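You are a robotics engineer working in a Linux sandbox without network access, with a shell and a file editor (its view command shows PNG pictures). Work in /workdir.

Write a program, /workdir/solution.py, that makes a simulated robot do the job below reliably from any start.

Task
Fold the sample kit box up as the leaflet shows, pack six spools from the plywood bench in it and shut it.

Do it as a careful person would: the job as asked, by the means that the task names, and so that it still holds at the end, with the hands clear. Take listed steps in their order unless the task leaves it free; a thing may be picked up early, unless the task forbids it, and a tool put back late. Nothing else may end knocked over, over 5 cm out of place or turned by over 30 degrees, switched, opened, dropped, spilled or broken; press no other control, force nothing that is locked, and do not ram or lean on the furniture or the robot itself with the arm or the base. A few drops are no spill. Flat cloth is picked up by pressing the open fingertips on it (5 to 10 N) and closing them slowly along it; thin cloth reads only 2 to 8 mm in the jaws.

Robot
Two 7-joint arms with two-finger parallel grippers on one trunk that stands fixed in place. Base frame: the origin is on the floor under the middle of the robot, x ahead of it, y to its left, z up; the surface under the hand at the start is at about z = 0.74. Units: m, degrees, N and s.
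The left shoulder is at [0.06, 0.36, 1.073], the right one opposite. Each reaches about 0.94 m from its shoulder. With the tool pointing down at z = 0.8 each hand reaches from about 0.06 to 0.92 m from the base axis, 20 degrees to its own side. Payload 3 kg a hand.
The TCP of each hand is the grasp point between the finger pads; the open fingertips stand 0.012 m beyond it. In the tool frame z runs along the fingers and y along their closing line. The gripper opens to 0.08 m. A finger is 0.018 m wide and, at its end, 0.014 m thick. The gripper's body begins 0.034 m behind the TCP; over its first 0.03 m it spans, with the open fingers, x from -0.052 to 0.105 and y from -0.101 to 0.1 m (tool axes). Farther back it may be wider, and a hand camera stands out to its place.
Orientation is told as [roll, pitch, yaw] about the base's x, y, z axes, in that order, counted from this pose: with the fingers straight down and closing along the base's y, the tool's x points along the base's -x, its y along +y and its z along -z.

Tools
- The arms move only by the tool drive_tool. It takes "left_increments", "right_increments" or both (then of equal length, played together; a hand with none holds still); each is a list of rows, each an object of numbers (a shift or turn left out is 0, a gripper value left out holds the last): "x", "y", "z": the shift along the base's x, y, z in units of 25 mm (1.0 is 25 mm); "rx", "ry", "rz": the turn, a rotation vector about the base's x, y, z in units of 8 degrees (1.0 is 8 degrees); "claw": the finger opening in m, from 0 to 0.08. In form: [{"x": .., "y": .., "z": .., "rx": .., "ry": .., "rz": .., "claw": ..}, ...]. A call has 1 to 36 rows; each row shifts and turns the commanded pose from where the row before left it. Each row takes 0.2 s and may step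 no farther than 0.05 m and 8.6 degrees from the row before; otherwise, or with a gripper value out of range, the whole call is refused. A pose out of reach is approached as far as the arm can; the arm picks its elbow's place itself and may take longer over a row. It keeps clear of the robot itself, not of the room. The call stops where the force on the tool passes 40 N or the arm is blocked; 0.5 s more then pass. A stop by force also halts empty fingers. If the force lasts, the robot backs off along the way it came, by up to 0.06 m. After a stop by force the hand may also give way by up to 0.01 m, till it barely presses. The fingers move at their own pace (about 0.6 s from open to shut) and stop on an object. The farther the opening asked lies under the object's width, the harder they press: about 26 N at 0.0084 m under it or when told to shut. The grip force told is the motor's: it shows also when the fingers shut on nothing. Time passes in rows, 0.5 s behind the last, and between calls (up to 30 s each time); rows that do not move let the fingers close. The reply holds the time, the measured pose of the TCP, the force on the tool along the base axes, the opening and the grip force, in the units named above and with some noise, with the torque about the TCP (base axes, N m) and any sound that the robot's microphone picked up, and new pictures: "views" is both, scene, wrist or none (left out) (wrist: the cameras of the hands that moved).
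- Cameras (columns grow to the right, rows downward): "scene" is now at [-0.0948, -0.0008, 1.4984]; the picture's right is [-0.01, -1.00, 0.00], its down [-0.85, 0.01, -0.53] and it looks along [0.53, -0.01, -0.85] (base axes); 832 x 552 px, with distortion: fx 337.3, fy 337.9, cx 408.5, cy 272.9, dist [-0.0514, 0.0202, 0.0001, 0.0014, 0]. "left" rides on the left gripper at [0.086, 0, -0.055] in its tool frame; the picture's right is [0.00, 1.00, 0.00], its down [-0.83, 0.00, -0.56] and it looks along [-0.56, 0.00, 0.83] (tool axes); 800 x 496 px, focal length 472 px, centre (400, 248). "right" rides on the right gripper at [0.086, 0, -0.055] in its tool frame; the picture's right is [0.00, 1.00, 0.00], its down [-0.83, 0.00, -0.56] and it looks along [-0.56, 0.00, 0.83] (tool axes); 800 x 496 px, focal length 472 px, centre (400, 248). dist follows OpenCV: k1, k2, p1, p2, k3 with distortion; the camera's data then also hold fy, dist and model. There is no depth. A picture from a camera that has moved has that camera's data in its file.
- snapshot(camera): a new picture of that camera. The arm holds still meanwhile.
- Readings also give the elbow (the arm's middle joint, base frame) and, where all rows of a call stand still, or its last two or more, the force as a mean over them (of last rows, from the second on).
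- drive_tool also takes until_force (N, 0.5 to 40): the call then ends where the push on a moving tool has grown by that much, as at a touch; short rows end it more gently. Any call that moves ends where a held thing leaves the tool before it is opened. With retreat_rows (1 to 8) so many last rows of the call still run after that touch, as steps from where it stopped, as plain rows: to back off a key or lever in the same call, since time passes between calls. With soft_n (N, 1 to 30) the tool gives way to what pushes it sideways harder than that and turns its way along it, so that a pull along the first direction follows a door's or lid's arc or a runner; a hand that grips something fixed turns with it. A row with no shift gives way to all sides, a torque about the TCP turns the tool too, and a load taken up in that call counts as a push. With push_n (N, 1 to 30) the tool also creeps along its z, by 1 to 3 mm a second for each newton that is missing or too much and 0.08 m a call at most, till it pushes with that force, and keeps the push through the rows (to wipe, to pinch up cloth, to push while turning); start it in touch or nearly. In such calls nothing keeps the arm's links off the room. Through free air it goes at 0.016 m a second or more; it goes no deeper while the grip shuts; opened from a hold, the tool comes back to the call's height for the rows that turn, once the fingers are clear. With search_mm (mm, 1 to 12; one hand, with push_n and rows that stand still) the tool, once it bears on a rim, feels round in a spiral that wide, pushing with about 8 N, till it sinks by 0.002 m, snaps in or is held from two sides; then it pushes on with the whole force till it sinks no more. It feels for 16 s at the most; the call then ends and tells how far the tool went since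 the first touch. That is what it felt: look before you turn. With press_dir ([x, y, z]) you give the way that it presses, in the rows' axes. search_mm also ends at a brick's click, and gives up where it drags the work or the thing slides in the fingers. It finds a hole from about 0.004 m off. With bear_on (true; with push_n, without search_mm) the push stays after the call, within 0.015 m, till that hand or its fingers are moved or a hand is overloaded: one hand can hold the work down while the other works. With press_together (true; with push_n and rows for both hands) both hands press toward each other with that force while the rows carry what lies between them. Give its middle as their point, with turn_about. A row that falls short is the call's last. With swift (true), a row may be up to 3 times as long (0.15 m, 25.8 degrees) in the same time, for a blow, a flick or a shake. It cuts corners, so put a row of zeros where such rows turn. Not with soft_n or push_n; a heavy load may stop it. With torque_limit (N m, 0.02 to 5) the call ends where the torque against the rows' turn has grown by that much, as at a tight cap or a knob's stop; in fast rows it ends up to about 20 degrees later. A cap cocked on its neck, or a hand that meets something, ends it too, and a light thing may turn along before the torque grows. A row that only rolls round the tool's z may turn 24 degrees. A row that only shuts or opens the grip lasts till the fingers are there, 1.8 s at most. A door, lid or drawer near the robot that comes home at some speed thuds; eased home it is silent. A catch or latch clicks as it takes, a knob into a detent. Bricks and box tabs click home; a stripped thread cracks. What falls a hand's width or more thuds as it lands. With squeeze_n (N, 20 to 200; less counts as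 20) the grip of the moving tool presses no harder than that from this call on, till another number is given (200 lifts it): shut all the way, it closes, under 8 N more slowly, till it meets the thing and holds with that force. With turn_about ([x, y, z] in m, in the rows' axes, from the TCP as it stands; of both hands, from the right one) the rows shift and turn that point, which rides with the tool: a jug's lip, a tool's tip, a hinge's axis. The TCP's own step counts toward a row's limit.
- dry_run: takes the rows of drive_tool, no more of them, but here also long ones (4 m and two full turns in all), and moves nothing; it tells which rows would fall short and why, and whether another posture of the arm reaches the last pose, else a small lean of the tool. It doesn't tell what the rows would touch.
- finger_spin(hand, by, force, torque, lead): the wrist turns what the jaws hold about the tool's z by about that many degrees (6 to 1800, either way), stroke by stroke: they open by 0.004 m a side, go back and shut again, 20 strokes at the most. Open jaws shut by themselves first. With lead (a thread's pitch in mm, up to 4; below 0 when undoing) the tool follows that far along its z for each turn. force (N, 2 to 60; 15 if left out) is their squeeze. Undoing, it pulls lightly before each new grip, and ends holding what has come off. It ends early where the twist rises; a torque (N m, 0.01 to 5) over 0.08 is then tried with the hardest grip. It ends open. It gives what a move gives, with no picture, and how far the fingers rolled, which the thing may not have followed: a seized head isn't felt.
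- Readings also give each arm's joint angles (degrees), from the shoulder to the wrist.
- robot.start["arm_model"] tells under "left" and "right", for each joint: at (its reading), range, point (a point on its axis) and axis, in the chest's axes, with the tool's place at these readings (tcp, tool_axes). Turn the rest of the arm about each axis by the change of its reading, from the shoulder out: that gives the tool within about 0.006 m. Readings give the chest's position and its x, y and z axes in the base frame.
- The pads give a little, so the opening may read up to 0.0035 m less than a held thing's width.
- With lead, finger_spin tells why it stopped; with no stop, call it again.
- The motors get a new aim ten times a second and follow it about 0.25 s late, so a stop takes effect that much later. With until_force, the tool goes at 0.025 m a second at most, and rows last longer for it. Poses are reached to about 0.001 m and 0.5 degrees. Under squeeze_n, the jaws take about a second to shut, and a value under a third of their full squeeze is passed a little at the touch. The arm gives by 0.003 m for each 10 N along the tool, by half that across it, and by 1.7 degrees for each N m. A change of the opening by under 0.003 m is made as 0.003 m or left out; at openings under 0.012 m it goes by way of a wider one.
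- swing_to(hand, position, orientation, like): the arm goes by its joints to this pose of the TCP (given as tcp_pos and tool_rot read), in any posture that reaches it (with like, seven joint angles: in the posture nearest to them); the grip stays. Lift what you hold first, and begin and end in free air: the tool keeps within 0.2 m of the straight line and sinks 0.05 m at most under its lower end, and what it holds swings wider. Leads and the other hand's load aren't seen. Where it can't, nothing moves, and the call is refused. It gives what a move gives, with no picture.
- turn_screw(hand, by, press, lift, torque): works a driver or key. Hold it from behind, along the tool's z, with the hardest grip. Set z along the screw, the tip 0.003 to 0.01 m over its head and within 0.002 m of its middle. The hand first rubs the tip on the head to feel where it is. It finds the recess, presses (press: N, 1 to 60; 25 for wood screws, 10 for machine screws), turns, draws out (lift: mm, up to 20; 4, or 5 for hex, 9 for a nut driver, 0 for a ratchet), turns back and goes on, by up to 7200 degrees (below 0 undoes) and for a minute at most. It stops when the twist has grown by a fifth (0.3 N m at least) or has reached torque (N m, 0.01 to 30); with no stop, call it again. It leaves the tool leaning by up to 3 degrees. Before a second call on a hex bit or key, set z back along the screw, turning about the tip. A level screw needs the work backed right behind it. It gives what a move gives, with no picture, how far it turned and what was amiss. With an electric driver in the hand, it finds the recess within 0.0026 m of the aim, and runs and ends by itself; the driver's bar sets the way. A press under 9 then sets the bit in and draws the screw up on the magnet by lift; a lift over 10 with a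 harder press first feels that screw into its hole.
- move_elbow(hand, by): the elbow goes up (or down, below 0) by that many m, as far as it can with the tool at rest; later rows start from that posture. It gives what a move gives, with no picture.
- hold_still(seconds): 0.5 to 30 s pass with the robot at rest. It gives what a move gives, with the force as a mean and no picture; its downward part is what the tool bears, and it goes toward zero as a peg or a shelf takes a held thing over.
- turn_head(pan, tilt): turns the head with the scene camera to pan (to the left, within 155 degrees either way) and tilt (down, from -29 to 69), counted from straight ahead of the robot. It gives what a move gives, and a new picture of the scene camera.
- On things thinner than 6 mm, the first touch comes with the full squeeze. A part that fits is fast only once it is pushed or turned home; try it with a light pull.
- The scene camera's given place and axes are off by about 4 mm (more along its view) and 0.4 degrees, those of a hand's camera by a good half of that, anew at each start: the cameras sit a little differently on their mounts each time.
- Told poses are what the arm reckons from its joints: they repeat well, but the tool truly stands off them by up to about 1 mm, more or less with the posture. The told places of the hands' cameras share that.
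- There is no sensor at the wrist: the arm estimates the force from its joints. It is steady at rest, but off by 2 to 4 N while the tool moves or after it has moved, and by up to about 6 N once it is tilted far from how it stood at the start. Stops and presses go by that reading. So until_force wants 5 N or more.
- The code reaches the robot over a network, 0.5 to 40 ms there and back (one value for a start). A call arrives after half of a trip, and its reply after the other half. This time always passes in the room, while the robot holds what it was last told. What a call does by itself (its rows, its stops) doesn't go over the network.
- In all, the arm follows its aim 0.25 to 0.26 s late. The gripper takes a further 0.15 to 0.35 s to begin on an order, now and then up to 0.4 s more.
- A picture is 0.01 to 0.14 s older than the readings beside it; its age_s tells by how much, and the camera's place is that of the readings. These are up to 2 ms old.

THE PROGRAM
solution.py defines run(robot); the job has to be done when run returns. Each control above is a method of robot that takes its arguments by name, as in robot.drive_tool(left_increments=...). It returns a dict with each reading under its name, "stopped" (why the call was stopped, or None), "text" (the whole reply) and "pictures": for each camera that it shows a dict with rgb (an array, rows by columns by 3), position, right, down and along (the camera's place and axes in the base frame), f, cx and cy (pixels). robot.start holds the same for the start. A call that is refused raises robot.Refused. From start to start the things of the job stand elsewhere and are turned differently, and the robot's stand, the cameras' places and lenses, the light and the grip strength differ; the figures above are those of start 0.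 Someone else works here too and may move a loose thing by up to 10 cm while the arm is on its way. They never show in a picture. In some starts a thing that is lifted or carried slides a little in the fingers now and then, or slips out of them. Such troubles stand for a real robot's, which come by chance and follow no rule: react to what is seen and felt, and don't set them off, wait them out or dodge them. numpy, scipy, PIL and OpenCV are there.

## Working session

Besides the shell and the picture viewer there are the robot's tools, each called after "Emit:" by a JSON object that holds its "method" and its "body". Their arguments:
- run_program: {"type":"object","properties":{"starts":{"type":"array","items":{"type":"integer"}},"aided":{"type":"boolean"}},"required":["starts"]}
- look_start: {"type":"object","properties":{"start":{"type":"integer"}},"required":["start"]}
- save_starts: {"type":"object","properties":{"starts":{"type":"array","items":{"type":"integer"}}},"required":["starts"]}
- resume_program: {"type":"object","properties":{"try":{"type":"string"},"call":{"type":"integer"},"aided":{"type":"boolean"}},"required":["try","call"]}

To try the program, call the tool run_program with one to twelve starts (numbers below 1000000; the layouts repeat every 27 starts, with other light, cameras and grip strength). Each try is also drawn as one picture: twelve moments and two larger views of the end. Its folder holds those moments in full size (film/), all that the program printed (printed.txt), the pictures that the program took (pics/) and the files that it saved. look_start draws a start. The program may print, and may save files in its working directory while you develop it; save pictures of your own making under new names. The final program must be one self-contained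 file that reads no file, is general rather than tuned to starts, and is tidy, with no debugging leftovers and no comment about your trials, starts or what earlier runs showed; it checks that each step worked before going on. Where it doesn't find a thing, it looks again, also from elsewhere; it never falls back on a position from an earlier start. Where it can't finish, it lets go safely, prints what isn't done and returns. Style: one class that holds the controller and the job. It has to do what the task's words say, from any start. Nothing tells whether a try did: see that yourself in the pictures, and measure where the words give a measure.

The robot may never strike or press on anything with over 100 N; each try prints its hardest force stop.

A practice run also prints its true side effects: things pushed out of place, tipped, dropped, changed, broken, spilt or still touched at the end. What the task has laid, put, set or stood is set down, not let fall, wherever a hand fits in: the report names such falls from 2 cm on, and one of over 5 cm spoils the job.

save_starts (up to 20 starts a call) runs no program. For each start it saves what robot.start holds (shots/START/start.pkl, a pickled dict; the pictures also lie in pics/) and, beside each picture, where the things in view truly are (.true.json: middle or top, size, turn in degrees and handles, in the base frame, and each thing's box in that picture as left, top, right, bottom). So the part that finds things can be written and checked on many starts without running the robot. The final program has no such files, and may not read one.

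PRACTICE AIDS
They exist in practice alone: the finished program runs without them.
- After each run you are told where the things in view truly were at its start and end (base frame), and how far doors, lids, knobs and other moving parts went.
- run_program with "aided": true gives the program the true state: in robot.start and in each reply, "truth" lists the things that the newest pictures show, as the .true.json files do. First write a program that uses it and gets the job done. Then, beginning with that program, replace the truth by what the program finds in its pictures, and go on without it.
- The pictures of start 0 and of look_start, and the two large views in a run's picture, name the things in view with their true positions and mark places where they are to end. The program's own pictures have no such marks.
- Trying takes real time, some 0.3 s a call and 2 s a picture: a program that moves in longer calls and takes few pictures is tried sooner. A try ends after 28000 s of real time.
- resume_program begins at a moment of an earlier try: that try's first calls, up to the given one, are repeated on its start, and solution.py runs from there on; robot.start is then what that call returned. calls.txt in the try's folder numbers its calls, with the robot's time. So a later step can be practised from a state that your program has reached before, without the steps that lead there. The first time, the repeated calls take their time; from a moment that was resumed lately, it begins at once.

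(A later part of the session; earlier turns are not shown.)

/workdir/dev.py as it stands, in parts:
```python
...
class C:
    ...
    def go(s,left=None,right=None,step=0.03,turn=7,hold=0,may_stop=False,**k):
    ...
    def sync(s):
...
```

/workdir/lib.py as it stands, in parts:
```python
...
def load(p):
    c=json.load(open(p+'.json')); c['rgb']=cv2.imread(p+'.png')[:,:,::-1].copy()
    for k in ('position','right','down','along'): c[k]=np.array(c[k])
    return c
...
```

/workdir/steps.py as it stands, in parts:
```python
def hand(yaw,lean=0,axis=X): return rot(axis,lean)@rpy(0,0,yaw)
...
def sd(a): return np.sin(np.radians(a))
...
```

```bash
cd /workdir && ls && cat dev.py && cat steps.py && cat e.py
```

```text
dev.py
e.py
lib.py
pics
runs
shots
sim.py
solution.py
start0
steps.py
t1.py
t2.py
tmp
import numpy as np, os, sys, json
from scipy.spatial.transform import Rotation as Rot
np.set_printoptions(suppress=True,linewidth=200)
R0=np.diag([-1.,1,-1])
def rpy(r,p,y): return Rot.from_euler('xyz',[r,p,y],degrees=True).as_matrix()@R0
def rot(ax,a): return Rot.from_rotvec(np.radians(a)*np.array(ax,float)).as_matrix()
X,Y,Z=np.eye(3)
def AB(n): return n if ' ' not in n and n!='lid' else {'lid':'LID','lid flap':'FLAP','wall top':'TOP','inner wall':'IN','front wall':'FW','back wall':'BW'}.get(n,''.join(w[0] for w in n.split()))
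class Abort(Exception): pass
class C:
    def __init__(s,robot,o=(0.395,-0.0222),yaw=5.8):
        s.r=robot; s.last=robot.start
        s.cmd={h:s.pose(h) for h in ('left','right')}
        s.o=np.array([o[0],o[1],0.74]); s.B=rot(Z,yaw)
    def pose(s,h):
        return np.array(s.last[h+'_tcp_pos']), rpy(*s.last[h+'_tool_rot'])
    def tip(s,h):
        p,R=s.pose(h); return np.round(1000*s.B.T@(p+0.012*R[:,2]-s.o),1)
    def wrist(s,h):
        import pickle
        if not hasattr(s,'am'): s.am=s.r.start.get('arm_model') or pickle.load(open('/workdir/shots/0/start.pkl','rb'))['arm_model']
        m=s.am[h]; q=np.array(s.last[h+'_joint angles'])-m['at']; p=np.array(m['point'][4])
        for i in (3,2,1,0): p=rot(m['axis'][i],q[i])@(p-m['point'][i])+m['point'][i]
        return np.round(1000*s.B.T@(p+s.last['chest position']-s.o)), np.round(1000*s.B.T@(s.last[h+'_elbow']-s.o)), np.round(s.last[h+'_joint angles'])
    def arms(s):
        if 'left_elbow' not in s.last: return
        for h in ('left','right'): print('     ',h,'wrist %s elbow %s q %s'%s.wrist(h))
    def force(s,h): return s.B.T@np.array(s.last[h+'_wrist_force'])
    def ang(s,n):
        for x in s.last.get('truth') or []:
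            if 'now' in x and AB(x['name'][15:])==n: return x['now']
    def w(s,uvz,R):
        R=s.B@R
        return s.o+s.B@np.array(uvz)/1000-0.012*R[:,2],R
    def go(s,left=None,right=None,step=0.03,turn=7,hold=0,may_stop=False,**k):
        # each: list of (uvz_mm of the tip, R in box frame, claw)
        P={h:p for h,p in (('left',left),('right',right)) if p}
        rows={h:[] for h in P}
        for i in range(max(map(len,P.values()))):
            D={}; st=step
            for h,p in P.items():
                q=p[min(i,len(p)-1)]; t,R=s.w(q[0],q[1]); p0,Ra=s.cmd[h]; st=min(st,q[3]/1000) if len(q)>3 else st
                D[h]=(t-p0,Rot.from_matrix(R@Ra.T).as_rotvec(degrees=True),q[2] if len(q)>2 else None); s.cmd[h]=(t,R)
            n=int(max(max(1,np.ceil(np.linalg.norm(d)/st-1e-6),np.ceil(np.linalg.norm(w)/turn)) for d,w,_ in D.values()))
            for h,(d,w,c) in D.items():
                row=dict(zip(['x','y','z','rx','ry','rz'],map(float,list(d/n/0.025)+list(w/n/8))))
                if c is not None: row['claw']=c/1000
                rows[h]+=[row]*n
        for h in rows: rows[h]+=[{}]*hold
        N=len(next(iter(rows.values())))
        for a in range(0,N,36):
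            kk=dict(k)
            if a+36<N: kk.pop('views',None)
            s.last=s.r.drive_tool(**{h+'_increments':r[a:a+36] for h,r in rows.items()},**kk)
            if s.last['stopped'] or 'out of reach' in s.last['text']:
                print('STOP',s.last['stopped'])
                for h in s.cmd: s.cmd[h]=s.pose(h)
                if not may_stop: s.rep(); s.arms(); s.snap('scene'); raise Abort
                break
        s.rep(P)
        return s.last
    def rep(s,hs=('left','right')):
        L=s.last
        extra=[l for l in L['text'].split('\n') if not l.startswith(('t:','left_','right_','chest','head','left joints','right joints','stops so far','stopped in'))]
        print('t%.1f'%L['t'],*['%s tip%s F%s o%.1f'%(h[0],s.tip(h),np.round(s.B.T@L[h+'_wrist_force'],1),L[h+'_opening']*1000) for h in hs],*extra)
        if L.get('pictures'): s.truth()
    def sync(s):
        T={x['name']:x for x in s.last.get('truth') or []}
        b=T.get('sample kit box')
        if not b: print('no box seen'); return
        a=b['yaw']+90
        if 'pivot' in T.get('sample kit box left side',{}) and 'sample kit box right side' in T:
            P=[(n,np.array(T['sample kit box '+n]['pivot'][:2]),np.array(q)/1000) for n,q in (('left side',(0,94)),('right side',(0,-94)),('front wall',(-71.5,0)),('back wall',(71.5,0))) if 'sample kit box '+n in T]
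            p=np.array([x[1] for x in P]); q=np.array([x[2] for x in P]); p=p-p.mean(0); q=q-q.mean(0)
            a=(a+np.degrees(np.arctan2((q[:,0]*p[:,1]-q[:,1]*p[:,0]).sum(),(p*q).sum())))/2
        s.o=np.array([*b['centre'][:2],0.74]); s.B=rot(Z,a)
    def truth(s):
        T=s.last.get('truth') or []
        if isinstance(T,dict): T=T.get('things',T)
        out=[]
        for x in T:
            if 'now' in x and abs(x['now'])<0.5: continue
            if 'now' in x: out.append('%s=%.1f'%(AB(x['name'][15:]),x['now']))
            elif x['name']=='sample kit box': out.append('BOX %s %s t%s'%(x['centre'],x['yaw'],x['tilt']))
        print('   ',', '.join(sorted(out)))
    def snap(s,c):
        s.last={**s.last,**s.r.snapshot(camera=c)}; s.truth()
    def wait(s,t):
        while t>0: s.last=s.r.hold_still(seconds=min(t,30)); t-=30
def hand(yaw,lean=0,axis=X): return rot(axis,lean)@rpy(0,0,yaw)
def hand(yaw,lean=0,axis=X): return rot(axis,lean)@rpy(0,0,yaw)
OTHER={'left':'right','right':'left'}; SG={'left':1,'right':-1}
def sd(a): return np.sin(np.radians(a))
def cd(a): return np.cos(np.radians(a))
def at(off,p,R):
    "tip centre such that the tool-frame offset (mm from the tip centre) lies at p"
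    return np.array(p,float)-R@np.array(off,float)
def corner(R,d,gap=0):
    "offset of the square finger edge that faces direction d"
    return (0,np.sign(R[:,1]@d)*(14+gap/2),0)
def mv(c,h,path,**k): return c.go(**{h:path},**k)
def thin(h,lean=10): return hand(-90*SG[h],-SG[h]*lean)
def press(h,u,v,depth=9,R=None,claw=50):
    if R is None: R=thin(h,12)
    return [((u,v,65),R,claw),((u,v,9),R,claw,20),((u,v,3),R,claw,1.5),((u,v,4-depth),R,claw,2)]
def rise(c,h,z=70):
    R=c.B.T@c.cmd[h][1]; t=c.tip(h)
    return [((t[0],t[1],t[2]+2),R),((t[0],t[1],z),R)]
def edge(c,h,p,d,R,also={}):
    "p: point of the card's edge, d: inward direction. Leaves the finger bearing on it; returns the edge found and the table's height"
    p=np.array([p[0],p[1],0.]); q=p+d*18
    c.go(**{h:[(q+Z*65,R,0),(q+Z*8,R,0,20),(q+Z*3,R,0,1.3),(q+Z*0.5,R,0,2)]},**also)
    z0=c.tip(h)[2]-2.7; o=p-d*18
    mv(c,h,[(q+Z*(z0+6),R,0),(o+Z*(z0+6),R,0),(o+Z*(z0+2),R,0,2),(o+Z*(z0+0.7),R,0,0.7)])
    F0=c.force(h)@d; s=-13; z=z0+0.7; z+=np.clip(z0+0.7-c.tip(h)[2],-0.5,0.5)
    for i in range(6):
        mv(c,h,[(p+d*s+Z*z,R,0,2)])
        F=F0-c.force(h)@d
        if F>6: break
        s+=min((8.5-F)/3.3,2)
    else: raise Abort
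    return p+d*(s+14-F/3.3),z-0.7
def side(c,h,u0=0):
    g=SG[h]; o=OTHER[h]; R=hand(0)
    e,z0=edge(c,h,(u0,g*137.4),-g*Y,R,{o:press(o,0,-g*45)}); e=abs(e[1]); print('edge',e,z0)
    def P(a,r,Rr,off=1.35,dz=0): return (at(corner(Rr,-g*Y),(u0,g*(e-43.4+r*cd(a)+off*sd(a)),z0+1.35+r*sd(a)-off*cd(a)+dz),Rr),Rr,0)
    mv(c,h,[P(a,40.9,R,0.65) for a in range(3,40,3)],step=0.004,views='wrist')
    if c.ang(h[0]+'s')<25: raise Abort
    mv(c,h,[P(24,45,R),P(12,46,R),P(3,46,R)],step=0.01)
    path=[P(a,42.4,R,dz=-np.interp(a,(12,50,80),(7,5,9))) for a in range(12,81,6)]
    for a in (90,100,110,120,128,133):
        path.append(P(a,32,hand(0,-g*np.interp(a,(80,120),(0,18)))))
    mv(c,h,path,step=0.007,views='wrist'); c.wait(7)
    mv(c,h,[path[-3],path[-5],((u0,g*135,40),R,0),((u0,g*150,75),R,0)],step=0.02)
def ear(c,h,d,end=144):
    g=SG[h]; r=40 if d>0 else 45; z=26
    def P(a,claw,dv=0,dz=0):
        return (np.array([d*(68.3+r*cd(a)),g*(94+dv-r*sd(a)),z+dz]),hand(-g*(a if d>0 else 180-a)),claw)
    mv(c,h,[P(0,30,6,40),P(0,30,6),P(0,14,4),P(0,0,2),P(0,0,1),P(0,0,0)],turn=8.5)
    mv(c,h,[P(a,0) for a in np.linspace(0,end,19)[1:]],turn=8.5,views='wrist'); c.wait(4)
    mv(c,h,[P(a,0) for a in np.linspace(end,100,8)[1:]]+[P(100,16)]*3+[P(100,16,0,40)],turn=8.5,views='wrist')
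def front(c,h):
    g=SG[h]; o=OTHER[h]; R=hand(-90*g); v=g*40; H=hand(180)
    c.go(**{h:[((-145,g*90,75),R,0)],o:[((60,-g*80,75),hand(g*135),80),((40,-g*20,75),H,80)]},turn=8.5)
    e,z0=edge(c,h,(-163,v),X,R,{o:press(o,40,-g*20,11,H,80)}); e=e[0]; print('edge',e,z0)
    def Q(p,gap=0,lean=0):
        Rr=hand(-90*g,-lean,Y); return (at(corner(Rr,X,gap),(p[0],v,p[1]+z0),Rr),Rr,gap)
    def chain(a,b,b2,r,off=1.35):
        p=np.array([e+91.7,1.35])
        for L,t in ((43.2,a),(6.5,a+b),(r,a+b+b2)): p=p+L*np.array([-cd(t),sd(t)])
        return p+off*np.array([-sd(t),-cd(t)])
    mv(c,h,[Q(chain(a,min(a*0.7,12),min(a*0.6,11),40,0.65)) for a in list(np.arange(1,15,1.5))+list(range(16,57,3))],step=0.007,hold=3,views='both')
    if c.ang('FW')<30: raise Abort
    def O(p,gap=56): return (np.array([p[0]+gap/2,v,p[1]+z0]),R,gap)
    def E(a,b,out=0): return chain(a,b,b,41.5+out)-[0,14]
    p=chain(55,12,11,40,0.65)
    mv(c,h,[Q(p+[-8,2]),Q(p+[-20,2],56),O(E(23,0,9)+[0,30]),O(E(23,0,9))],step=0.02,views='both')
    mv(c,h,[O(E(a,b,-1.5)) for a,b in ((23,0),(25,3),(28,6),(32,8),(37,8),(42,7),(47,6))],step=0.007,views='both')
    def G(a,t,gap=0,b=11): return (np.insert(chain(a,b,t-a-b,23,0)+[0,z0],1,v),hand(-90*g,t-90,Y),gap)
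    mv(c,h,[G(50,90,40)[:2]+(gap,) for gap in (44,30,16,0)],hold=4,views='both')
    mv(c,h,[G(a,t) for a,t in ((44,92),(36,95),(28,98),(20,101),(12,104),(4,107))],step=0.005,views='both'); c.wait(3)
    mv(c,h,[G(a,t) for a,t in ((10,102),(18,96),(26,90))]+[G(26,90,20)]*3,step=0.01,views='both')
    p=chain(25,2,52,27)
    mv(c,h,[(G(26,90)[0]+[0,0,28],R,20),Q(p+[-12,30],80),Q(p+[-12,0],80)],step=0.02,views='both')
    mv(c,h,[Q(chain(a,b,b2,28),80,l) for a,b,b2,l in ((26,3,55,0),(32,6,64,0),(40,8,70,0),(50,8,72,2),(60,8,73,4),(70,8,73,6),(80,9,74,8),(88,10,75,8),(92,11,77,8))],step=0.007,views='both')
    c.arms(); mv(c,o,rise(c,o)+[((80,-g*150,100),H,50)])
    uf=e+91.7-1.35
    def S(gap,z,back=0,lean=0):
        Rr=hand(-90*g,-lean,Y); return (at((0,np.sign(Rr[0,1])*gap/2,0),(uf+gap-back,v,z+z0),Rr),Rr,gap)
    mv(c,h,[S(gap,z,gap-x,l) for gap,x,z,l in ((72,18,49,7),(64,23,49,6),(56,28,49,6),(48,32,48,6),(40,35,47,6),(37,36,42,6))],hold=2,step=0.005,views='both')
    mv(c,h,[S(37,34,1,3),S(37,25,0)],step=0.003,views='wrist')
    mv(c,h,[S(30,24),S(30,22),S(30,18)],step=0.003,hold=1,views='wrist')
    mv(c,h,[S(24,17),S(18,16),S(13,15)],step=0.003,hold=2,views='wrist')
    p=S(9.2,14)[0]
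    mv(c,h,[(p,R,0)],hold=5,views='wrist'); c.wait(2)
    mv(c,h,[(p,R,30)],hold=4); mv(c,h,[(p+[0,0,60],R,30)],views='wrist')
def back(h): return hand(-90*SG[h],-12,Y)
def walls(c,snap):
    side(c,'right')
    c.go(right=[((0,-150,75),thin('right'),50)],left=rise(c,'left')); c.go(left=[((0,160,75),hand(0),0)]); snap()
    side(c,'left'); c.go(right=rise(c,'right')+[((-115,-65,70),back('right'),0)]); snap(); c.go(right=press('right',-115,-65,8,back('right'),0))
    ear(c,'left',1); c.go(left=[((30,120,66),hand(-110),30)]); ear(c,'left',-1)
    c.go(right=rise(c,'right')+[((-60,-160,70),thin('right'),30),((60,-160,70),hand(0),30)],left=[((0,90,70),thin('left'),50)]); snap(); c.go(left=press('left',170,80,7))
    ear(c,'right',1); ear(c,'right',-1); c.go(left=rise(c,'left'),right=[((-100,-100,75),hand(90),0)]); snap()
def run(robot):
    c=C(robot,o=(0.399,-0.021),yaw=5.2)
    def snap(): c.snap('scene'); c.sync()
    try:
        snap()
        c.go(left=[((-20,150,75),hand(-100),30)],right=[((60,-150,75),hand(90),0)]); c.go(right=[((-145,-120,75),hand(90),0)]); snap()
        front(c,'right'); c.go(right=[((-40,-150,150),hand(90),0)],views='both')
    except Abort: print('abort')
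```

View /workdir/start0/pics/000_scene.png

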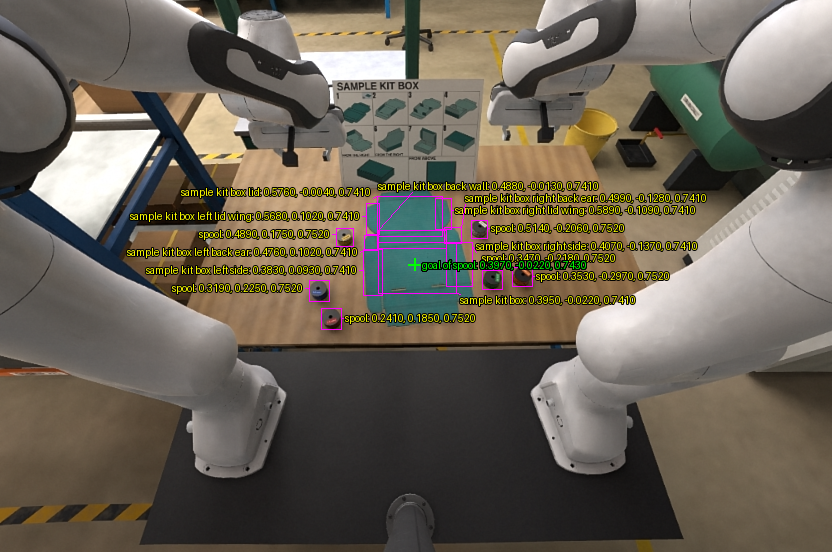

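```bash
cd /workdir && ls runs tmp pics | head -120; cat runs/015_start0/printed.txt | cut -c1-200
```

```text
pics:

runs:
002_start1
003_start0
004_start0
005_start0
006_start0
007_start0
008_start0
009_start0
010_start0
011_start0
012_start0
013_start0
014_start0
015_start0

tmp:
a.png
a1.png
b.png
ears.pkl
front.pkl
grid.png
o1.txt
o2.txt
sides.pkl
z0.png
    BOX [0.399, -0.021, 0.742] -85.0 t0, lfe=87.7, ls=76.8, rbe=87.2, rfe=87.1
t139.5 l tip[-19.3 150.2  74.6] F[0.8 0.9 1.4] o30.4 r tip[  60.9 -149.9   75. ] F[ 0.2 -0.1 -1.2] o0.0
t142.4 r tip[-144.4 -120.7   74.6] F[0.2 0.5 0.2] o0.0
    BOX [0.399, -0.021, 0.742] -85.0 t0, lbe=87.1, lfe=87.7, ls=76.8, rbe=87.2, rfe=87.1, rs=77.1
t145.1 l tip[40.5 19.4 75.1] F[1.4 2.2 0.6] o80.0 r tip[-144.4  -90.2   75.1] F[-0.8 -0.3 -2. ] o0.0
t148.7 l tip[40.8 19.8  3. ] F[-4.4  8.8 27.1] o79.7 r tip[-144.3  -40.6    3.2] F[-1.5 -0.8  9.9] o0.0
t150.6 r tip[-180.5  -40.3    1.5] F[ 0.4 -0.2  0.7] o0.0
t151.7 r tip[-177.8  -40.6    0.7] F[-5.3 -1.1  2.6] o0.0
t152.4 r tip[-177.6  -40.6    0.7] F[-6.2 -2.4  2.4] o0.0
edge -163.15671617510787 0.19999999999999996
t155.3 r tip[-166.9  -41.2   39.5] F[-7.3 -2.1 -0.4] o0.0
    BOX [0.401, -0.022, 0.741] -85.0 t0, FW=14.5, IN=9.6, TOP=10.8, lbe=87.1, lfe=87.7, ls=76.8, rfe=87.0
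t156.5 r tip[-180.4  -39.4    5.5] F[-1.2  0.   0.2] o0.0
    BOX [0.401, -0.022, 0.741] -85.0 t0, lbe=87.1, lfe=87.7, ls=76.8, rbe=87.2, rs=77.1
t160.0 r tip[-114.6  -40.4   75.8] F[-2.2  0.4 -0.3] o0.0
    BOX [0.401, -0.022, 0.741] -85.0 t0, lbe=87.1, lfe=87.7, ls=76.8, rfe=87.0, rs=77.1
t162.6 r tip[-142.6  -39.9   63.9] F[-0.1  0.7  0.4] o80.0
    BOX [0.401, -0.022, 0.741] -85.0 t0, lbe=87.1, lfe=87.7, ls=76.8, rbe=87.2, rfe=87.0, rs=77.1
t164.9 r tip[-101.8  -41.2   60.1] F[-0.2  0.2  0.5] o80.0
    BOX [0.401, -0.022, 0.741] -85.0 t0, lbe=87.1, lfe=87.7, ls=76.8, rfe=87.0, rs=77.1
t167.2 r tip[-87.8 -40.2  37.4] F[ 0.3 -0.7  0.7] o80.0
    BOX [0.401, -0.022, 0.741] -85.0 t0, lbe=87.1, lfe=87.7, ls=76.8, rfe=87.0, rs=77.1
      left wrist [ 23. 105. 222.] elbow [-78. 304. 545.] q [  11.   36.   27.  128.  -41.   25. -102.]
      right wrist [-101. -116.  261.] elbow [-210. -250.  613.] q [ 12.  17.  28. 152. -89.  16.  30.]
t169.6 l tip[ 80.9 150.1  99.8] F[ 0.8 -0.3  0.3] o49.9
t171.9 r tip[-61.7 -40.6  46.2] F[ 0.1 -0.2 -1.3] o40.0
    BOX [0.401, -0.022, 0.741] -85.0 t0, lbe=87.1, lfe=87.7, ls=76.8, rfe=87.0, rs=77.1
t173.8 r tip[-58.3 -40.9  30.8] F[ 0.1 -0.6 -0.3] o29.8
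    BOX [0.401, -0.022, 0.741] -85.0 t0, lbe=87.1, lfe=87.7, ls=76.8, rfe=87.0, rs=77.1
t176.5 r tip[-67.1 -39.9  17.3] F[-0.1 -0.8 -1.7] o12.8
    BOX [0.401, -0.022, 0.741] -85.0 t0, lbe=87.1, lfe=87.7, ls=76.8, rfe=87.3, rs=77.1
t178.2 r tip[-67.1 -39.9  17.3] F[-0.4 -0.4 -1.1] o2.6
    BOX [0.401, -0.022, 0.742] -85.0 t0, lbe=87.1, lfe=87.7, ls=76.8, rfe=89.2, rs=77.1
t182.8 r tip[-67.1 -39.9  17.3] F[-0.2 -0.4 -1.5] o29.4
t183.7 r tip[-66.3 -41.1  76.9] F[ 0.1 -0.6 -1.1] o29.4
    BOX [0.401, -0.022, 0.742] -85.0 t0, lbe=87.1, lfe=87.7, ls=76.8, rfe=87.3, rs=77.1
t185.4 r tip[ -39.1 -150.1  150.5] F[-0.1  1.2 -1.5] o0.0
    BOX [0.401, -0.022, 0.742] -85.0 t0, lbe=87.1, lfe=87.7, ls=76.8, rbe=87.2, rfe=87.3, rs=77.1
```

```bash
cd /workdir && python3 -c "
import json
T=json.load(open('shots/0/pics/000_scene.true.json'))
print(type(T))
T=T if isinstance(T,list) else T.get('things',T)
for x in T: print(x)
" | cut -c1-420
```

```text
<class 'dict'>
{'name': 'sample kit box', 'centre': [0.395, -0.022, 0.741], 'size': [0.188, 0.143, 0.003], 'yaw': -84.0, 'tilt': 0, 'foot_top_z': [0.74, 0.743], 'box': [378, 242, 456, 293]}
{'name': 'spool', 'centre': [0.489, 0.175, 0.752], 'size': [0.044, 0.044, 0.024], 'yaw': -54.0, 'tilt': 0, 'foot_top_z': [0.74, 0.764], 'box': [336, 228, 353, 246]}
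{'name': 'sample kit box inside', 'top': [0.397, -0.022, 0.743], 'size': [0.161, 0.106], 'yaw': -84.0}
{'name': 'spool', 'centre': [0.514, -0.206, 0.752], 'size': [0.044, 0.044, 0.024], 'yaw': 40.0, 'tilt': 0, 'foot_top_z': [0.74, 0.764], 'box': [471, 220, 487, 238]}
{'name': 'spool', 'centre': [0.347, -0.218, 0.752], 'size': [0.044, 0.044, 0.024], 'yaw': -11.0, 'tilt': 0, 'foot_top_z': [0.74, 0.764], 'box': [482, 270, 502, 289]}
{'name': 'spool', 'centre': [0.319, 0.225, 0.752], 'size': [0.044, 0.044, 0.024], 'yaw': -96.0, 'tilt': 0, 'foot_top_z': [0.74, 0.764], 'box': [309, 280, 329, 301]}
{'name': 'spool', 'centre': [0.241, 0.185, 0.752], 'size': [0.044, 0.044, 0.024], 'yaw': -72.0, 'tilt': 0, 'foot_top_z': [0.74, 0.764], 'box': [321, 308, 341, 329]}
{'name': 'spool', 'centre': [0.353, -0.297, 0.752], 'size': [0.044, 0.044, 0.024], 'yaw': 38.0, 'tilt': 0, 'foot_top_z': [0.74, 0.764], 'box': [512, 267, 532, 286]}
{'name': 'sample kit box left lid wing', 'centre': [0.568, 0.102, 0.741], 'handles': [[0.576, 0.113, 0.741]], 'moves': 'turns', 'axis': [0.99, 0.1, 0.0], 'pivot': [0.567, 0.085, 0.741], 'now': 0.0, 'shut_open': [90.0, 0.0], 'box': [366, 203, 379, 234]}
{'name': 'sample kit box left back ear', 'centre': [0.476, 0.102, 0.741], 'handles': [[0.494, 0.095, 0.741]], 'moves': 'turns', 'axis': [0.1, -0.99, 0.0], 'pivot': [0.451, 0.1, 0.741], 'now': 0.0, 'shut_open': [90.0, 0.0], 'box': [364, 235, 377, 250]}
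{'name': 'sample kit box right lid wing', 'centre': [0.589, -0.109, 0.741], 'handles': [[0.6, -0.118, 0.741]], 'moves': 'turns', 'axis': [-0.99, -0.1, 0.0], 'pivot': [0.585, -0.093, 0.741], 'now': 0.0, 'shut_open': [90.0, 0.0], 'box': [435, 198, 451, 229]}
{'name': 'sample kit box right back ear', 'centre': [0.499, -0.128, 0.741], 'handles': [[0.517, -0.122, 0.741]], 'moves': 'turns', 'axis': [0.1, -0.99, 0.0], 'pivot': [0.475, -0.131, 0.741], 'now': 0.0, 'shut_open': [90.0, 0.0], 'box': [444, 227, 461, 243]}
{'name': 'sample kit box left side', 'centre': [0.383, 0.093, 0.741], 'moves': 'turns', 'axis': [0.99, 0.1, 0.0], 'pivot': [0.386, 0.071, 0.741], 'now': 0.0, 'shut_open': [90.0, 0.0], 'box': [363, 249, 382, 295]}
{'name': 'sample kit box lid', 'centre': [0.576, -0.004, 0.741], 'moves': 'turns', 'axis': [0.1, -0.99, 0.0], 'pivot': [0.509, -0.011, 0.741], 'now': 0.0, 'shut_open': [90.0, 0.0], 'box': [377, 196, 442, 236]}
{'name': 'sample kit box back wall', 'centre': [0.488, -0.013, 0.741], 'moves': 'turns', 'axis': [0.1, -0.99, 0.0], 'pivot': [0.466, -0.015, 0.741], 'now': -0.0, 'shut_open': [90.0, 0.0], 'box': [378, 230, 446, 248]}
{'name': 'sample kit box right side', 'centre': [0.407, -0.137, 0.741], 'moves': 'turns', 'axis': [-0.99, -0.1, 0.0], 'pivot': [0.405, -0.116, 0.741], 'now': 0.0, 'shut_open': [90.0, 0.0], 'box': [446, 242, 472, 286]}
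```

```bash
cd /workdir && python3 -c "
import json
T=json.load(open('shots/0/pics/000_scene.true.json'))
print(T.keys())
for k in T:
    if k!='things': print(k,T[k])
for x in T['things'][16:]: print(x)
" | cut -c1-420; ls runs/015_start0 runs/015_start0/pics; ls shots/0/pics
```

```text
dict_keys(['time_s', 'things'])
time_s 0.0
runs/015_start0:
calls.txt
film
film.png
pics
printed.txt
solution.py

runs/015_start0/pics:
071_scene.json
071_scene.png
074_scene.json
074_scene.png
081_right.json
081_right.png
081_scene.json
081_scene.png
082_right.json
082_right.png
082_scene.json
082_scene.png
083_right.json
083_right.png
083_scene.json
083_scene.png
084_right.json
084_right.png
084_scene.json
084_scene.png
085_right.json
085_right.png
085_scene.json
085_scene.png
086_right.json
086_right.png
086_scene.json
086_scene.png
088_right.json
088_right.png
088_scene.json
088_scene.png
089_right.json
089_right.png
090_right.json
090_right.png
091_right.json
091_right.png
095_right.json
095_right.png
096_right.json
096_right.png
096_scene.json
096_scene.png
000_left.json
000_left.png
000_left.true.json
000_right.json
000_right.png
000_right.true.json
000_scene.json
000_scene.png
000_scene.true.json
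```

View /workdir/start0/pics/000_left.png

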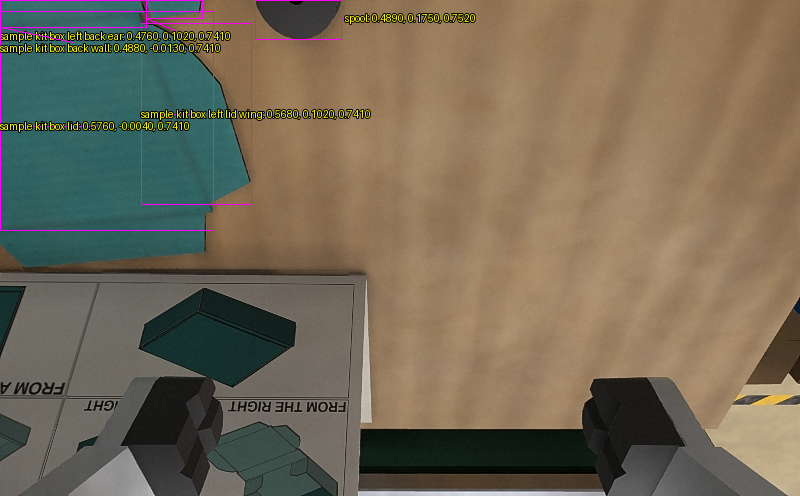

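```bash
cd /workdir && python3 -c "
import cv2,numpy as np,glob
a=cv2.imread('runs/015_start0/pics/074_scene.png')
b=cv2.resize(a[70:340,300:540],None,fx=3.4,fy=3.4,interpolation=cv2.INTER_CUBIC)
cv2.imwrite('tmp/a1.png',b)
print(glob.glob('runs/00[2-6]*/pics/*.png'))
"
```

```text
['runs/003_start0/pics/002_left.png', 'runs/003_start0/pics/009_scene.png', 'runs/003_start0/pics/000_scene.png', 'runs/003_start0/pics/000_left.png', 'runs/003_start0/pics/008_left.png', 'runs/003_start0/pics/007_scene.png', 'runs/003_start0/pics/004_left.png', 'runs/003_start0/pics/006_left.png', 'runs/003_start0/pics/000_right.png', 'runs/003_start0/pics/007_left.png', 'runs/003_start0/pics/008_scene.png', 'runs/003_start0/pics/009_left.png', 'runs/003_start0/pics/003_left.png', 'runs/006_start0/pics/014_left.png', 'runs/006_start0/pics/000_scene.png', 'runs/006_start0/pics/000_left.png', 'runs/006_start0/pics/011_left.png', 'runs/006_start0/pics/018_left.png', 'runs/006_start0/pics/013_left.png', 'runs/006_start0/pics/012_left.png', 'runs/006_start0/pics/000_right.png', 'runs/006_start0/pics/017_left.png', 'runs/006_start0/pics/010_left.png', 'runs/006_start0/pics/016_left.png', 'runs/002_start1/pics/000_scene.png', 'runs/002_start1/pics/000_left.png', 'runs/002_start1/pics/000_right.png', 'runs/004_start0/pics/002_left.png', 'runs/004_start0/pics/005_right.png', 'runs/004_start0/pics/000_scene.png', 'runs/004_start0/pics/000_left.png', 'runs/004_start0/pics/002_scene.png', 'runs/004_start0/pics/005_scene.png', 'runs/004_start0/pics/000_right.png', 'runs/004_start0/pics/002_right.png', 'runs/004_start0/pics/031_right.png', 'runs/004_start0/pics/005_left.png', 'runs/005_start0/pics/044_left.png', 'runs/005_start0/pics/036_left.png', 'runs/005_start0/pics/045_left.png', 'runs/005_start0/pics/040_left.png',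 'runs/005_start0/pics/042_left.png', 'runs/005_start0/pics/035_left.png', 'runs/005_start0/pics/037_left.png', 'runs/005_start0/pics/041_left.png', 'runs/005_start0/pics/038_left.png']
```

View /workdir/tmp/a1.png

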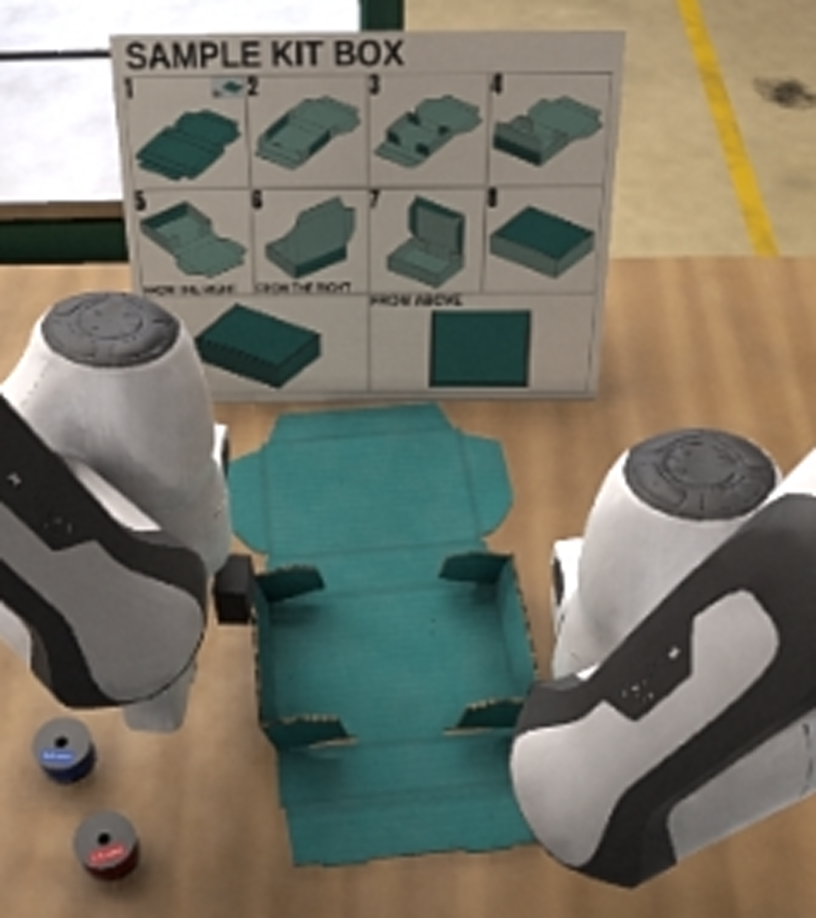

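```bash
cd /workdir
cat > e.py <<'E'
def run(robot):
    c=C(robot,o=(0.399,-0.021),yaw=5.2)
    def snap(): c.snap('scene')
    try:
        snap(); c.sync(); H=hand(180)
        c.go(left=[((-20,150,75),hand(-100),30)],right=[((-60,-200,95),hand(90),0)])
        c.go(left=[((60,80,75),hand(-135),80),((69,0,75),H,80),((69,0,48),H,80)],turn=8.5,views='both')
        for z in (43,41,39,37,35):
            c.go(left=[((69,0,z),H,80)],step=0.002,views='scene')
        c.go(left=[((69,0,60),H,80)])
        for lean,u in ((17,40),(22,38)):
            R=hand(180,lean,Y); d=6*sd(lean)
            c.go(left=[((u,0,40),R,80),((u,0,18+d),R,80)],views='scene')
            for z in (13,9,6,3,0):
                c.go(left=[((u,0,z+d),R,80)],step=0.002,views='scene')
            c.snap('left')
            c.go(left=[((u,0,40),R,80)])
        snap()
    except Abort: print('abort')
E
cat dev.py steps.py e.py > solution.py
```

```text
(no output)
```

Emit:
{"method": "resume_program", "body": {"try": "013_start0", "call": 48, "aided": true}}

```text
start 0: the program ran to its end; ended at 162 s after 26 calls; force stops 0; side effects: none; picture: runs/016_start0/film.png
truly, at the start (base frame, m): sample kit box middle [0.395, -0.022, 0.741], turned -84.0 degrees; spool middle [0.489, 0.175, 0.752], turned -54.0 degrees; sample kit box inside top [0.397, -0.022, 0.743], turned -84.0 degrees; spool middle [0.514, -0.206, 0.752], turned 40.0 degrees; spool middle [0.347, -0.218, 0.752], turned -11.0 degrees; spool middle [0.319, 0.225, 0.752], turned -96.0 degrees; spool middle [0.241, 0.185, 0.752], turned -72.0 degrees; spool middle [0.353, -0.297, 0.752], turned 38.0 degrees; sample kit box left lid wing middle [0.568, 0.102, 0.741], turned to 0.0 degrees (shut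 90.0, open 0.0); sample kit box left back ear middle [0.476, 0.102, 0.741], turned to 0.0 degrees (shut 90.0, open 0.0); sample kit box right lid wing middle [0.589, -0.109, 0.741], turned to 0.0 degrees (shut 90.0, open 0.0); sample kit box right back ear middle [0.499, -0.128, 0.741], turned to 0.0 degrees (shut 90.0, open 0.0); sample kit box left side middle [0.383, 0.093, 0.741], turned to 0.0 degrees (shut 90.0, open 0.0); sample kit box lid middle [0.576, -0.004, 0.741], turned to 0.0 degrees (shut 90.0, open 0.0); sample kit box back wall middle [0.488, -0.013, 0.741], turned to -0.0 degrees (shut 90.0, open 0.0); sample kit box right side middle [0.407, -0.137, 0.741], turned to 0.0 degrees (shut 90.0, open 0.0)
truly, at the end (base frame, m): sample kit box middle [0.399, -0.021, 0.741], turned -85.0 degrees; spool middle [0.489, 0.175, 0.752], turned -54.0 degrees; sample kit box inside top [0.401, -0.021, 0.743], turned -85.0 degrees; spool middle [0.514, -0.206, 0.752], turned 40.0 degrees; spool middle [0.347, -0.218, 0.752], turned -11.0 degrees; spool middle [0.319, 0.225, 0.752], turned -96.0 degrees; spool middle [0.241, 0.185, 0.752], turned -72.0 degrees; spool middle [0.353, -0.297, 0.752], turned 38.0 degrees; sample kit box back wall middle [0.492, -0.013, 0.742], turned to 0.0 degrees (shut 90.0, open 0.0); sample kit box right back ear middle [0.476, -0.09, 0.768], turned to 84.7 degrees (shut 90.0, open 0.0); sample kit box left back ear middle [0.463, 0.059, 0.767], turned to 84.2 degrees (shut 90.0, open 0.0); sample kit box left side middle [0.39, 0.077, 0.763], turned to 78.4 degrees (shut 90.0, open 0.0); sample kit box right side middle [0.408, -0.12, 0.763], turned to 76.4 degrees (shut 90.0, open 0.0); sample kit box left front ear middle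 [0.323, 0.044, 0.768], turned to 87.7 degrees (shut 90.0, open 0.0); sample kit box right front ear middle [0.336, -0.1, 0.769], turned to 87.0 degrees (shut 90.0, open 0.0); sample kit box front wall middle [0.306, -0.03, 0.742], turned to 0.1 degrees (shut 90.0, open 0.0)
truly, parts that move: sample kit box left lid wing turns from 90 (shut) to 0 (open) degrees: 0 at the start, 0 to 0 on the way, 0 at the end; sample kit box left back ear turns from 90 (shut) to 0 (open) degrees: 0 at the start, 0 to 87.1 on the way, 84.2 at the end; sample kit box right lid wing turns from 90 (shut) to 0 (open) degrees: 0 at the start, 0 to 0.4 on the way, 0.4 at the end; sample kit box right back ear turns from 90 (shut) to 0 (open) degrees: 0 at the start, 0 to 87.2 on the way, 84.7 at the end; sample kit box left side turns from 90 (shut) to 0 (open) degrees: 0 at the start, 0 to 80.9 on the way, 78.4 at the end; sample kit box lid turns from 90 (shut) to 0 (open) degrees: 0 at the start, 0 to 0.1 on the way, -0 at the end; sample kit box back wall turns from 90 (shut) to 0 (open) degrees: -0 at the start, -0.1 to 0.3 on the way, 0 at the end; sample kit box right side turns from 90 (shut) to 0 (open) degrees: 0 at the start, 0 to 79.4 on the way, 76.4 at the end
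   3.6 11.2] o78.1
    BOX [0.399, -0.021, 0.741] -85.0 t0, lbe=85.6, lfe=87.7, ls=79.1, rbe=85.7, rfe=87.1, rs=79.2
t147.2 l tip[71.8 -1.5 41.3] F[-0.2  4.4 13.6] o77.8
    BOX [0.399, -0.021, 0.741] -85.0 t0, lbe=84.8, lfe=87.7, ls=79.8, rbe=84.8, rfe=87.1, rs=79.4
t148.0 l tip[69.7 -1.1 60.1] F[1.3 1.1 0.1] o80.0
t149.3 l tip[40.2 -1.2 20.4] F[0.6 1.3 1.3] o80.0
    BOX [0.399, -0.021, 0.742] -85.0 t0, lbe=86.1, lfe=87.7, ls=77.5, rbe=86.1, rfe=87.1, rs=77.4
t150.4 l tip[40.7 -0.9 15.1] F[-0.4  1.7  2.4] o80.0
    BOX [0.399, -0.021, 0.742] -85.0 t0, lbe=86.1, lfe=87.7, ls=77.5, rbe=86.1, rfe=87.1, rs=77.4
t151.3 l tip[40.9 -1.4 11.3] F[1.5 1.6 1.3] o80.0
    BOX [0.399, -0.021, 0.742] -85.0 t0, lbe=86.1, lfe=87.7, ls=77.5, rbe=86.1, rfe=87.1, rs=77.4
t152.3 l tip[41.  -1.1  8. ] F[1.4 1.3 1.4] o80.0
    BOX [0.399, -0.021, 0.742] -85.0 t0, lbe=86.1, lfe=87.7, ls=77.5, rbe=86.1, rfe=87.1, rs=77.4
t153.2 l tip[41.5 -1.5  7.7] F[1.5 1.3 4.8] o80.0
    BOX [0.399, -0.021, 0.741] -85.0 t0, lbe=85.2, lfe=87.7, ls=78.1, rbe=85.5, rfe=87.1, rs=77.1
t154.1 l tip[41.9 -2.1  7.4] F[ 0.2 -0.3 12.3] o80.0
    BOX [0.399, -0.021, 0.741] -85.0 t0, lbe=85.0, lfe=87.7, ls=78.7, rbe=85.4, rfe=87.1, rs=76.5
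    BOX [0.399, -0.021, 0.741] -85.0 t0, lbe=85.0, lfe=87.7, ls=78.7, rbe=85.4, rfe=87.1, rs=76.5
t155.1 l tip[41.  -1.  40.6] F[0.5 2.2 0.6] o80.0
t156.0 l tip[38.8 -1.1 21.1] F[0.8 0.9 2.2] o80.0
    BOX [0.399, -0.021, 0.741] -85.0 t0, lbe=85.2, lfe=87.7, ls=78.3, rbe=85.7, rfe=87.1, rs=76.8
t157.1 l tip[38.8 -0.9 16. ] F[1.1 1.2 1.7] o80.0
    BOX [0.399, -0.021, 0.741] -85.0 t0, lbe=85.2, lfe=87.7, ls=78.3, rbe=85.7, rfe=87.1, rs=76.8
t158.1 l tip[38.8 -0.8 11.9] F[1.  1.3 1.1] o80.0
    BOX [0.399, -0.021, 0.741] -85.0 t0, lbe=85.2, lfe=87.7, ls=78.3, rbe=85.7, rfe=87.1, rs=76.8
t159.0 l tip[39.6 -1.5 10.3] F[0.  2.6 5.6] o80.0
    BOX [0.399, -0.021, 0.741] -85.0 t0, lbe=84.5, lfe=87.7, ls=78.6, rbe=84.5, rfe=87.1, rs=76.6
t159.9 l tip[40.  -2.2  9.8] F[-0.3  2.7 10.9] o80.0
    BOX [0.399, -0.021, 0.741] -85.0 t0, lbe=83.8, lfe=87.7, ls=79.5, rbe=83.8, rfe=87.0, rs=76.0
t160.8 l tip[41.4 -3.1  9.7] F[-0.6  3.9 18.2] o80.0
    BOX [0.399, -0.021, 0.742] -85.0 t0, lbe=83.1, lfe=87.7, ls=80.9, rbe=83.0, rfe=87.0, rs=75.1
    BOX [0.399, -0.021, 0.742] -85.0 t0, lbe=83.0, lfe=87.7, ls=80.9, rbe=83.0, rfe=87.0, rs=75.1
t161.8 l tip[38.4 -0.6 40.1] F[1.4 1.5 0.5] o80.0
    BOX [0.399, -0.021, 0.741] -85.0 t0, lbe=84.2, lfe=87.7, ls=78.4, rbe=84.7, rfe=87.0, rs=76.4
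```

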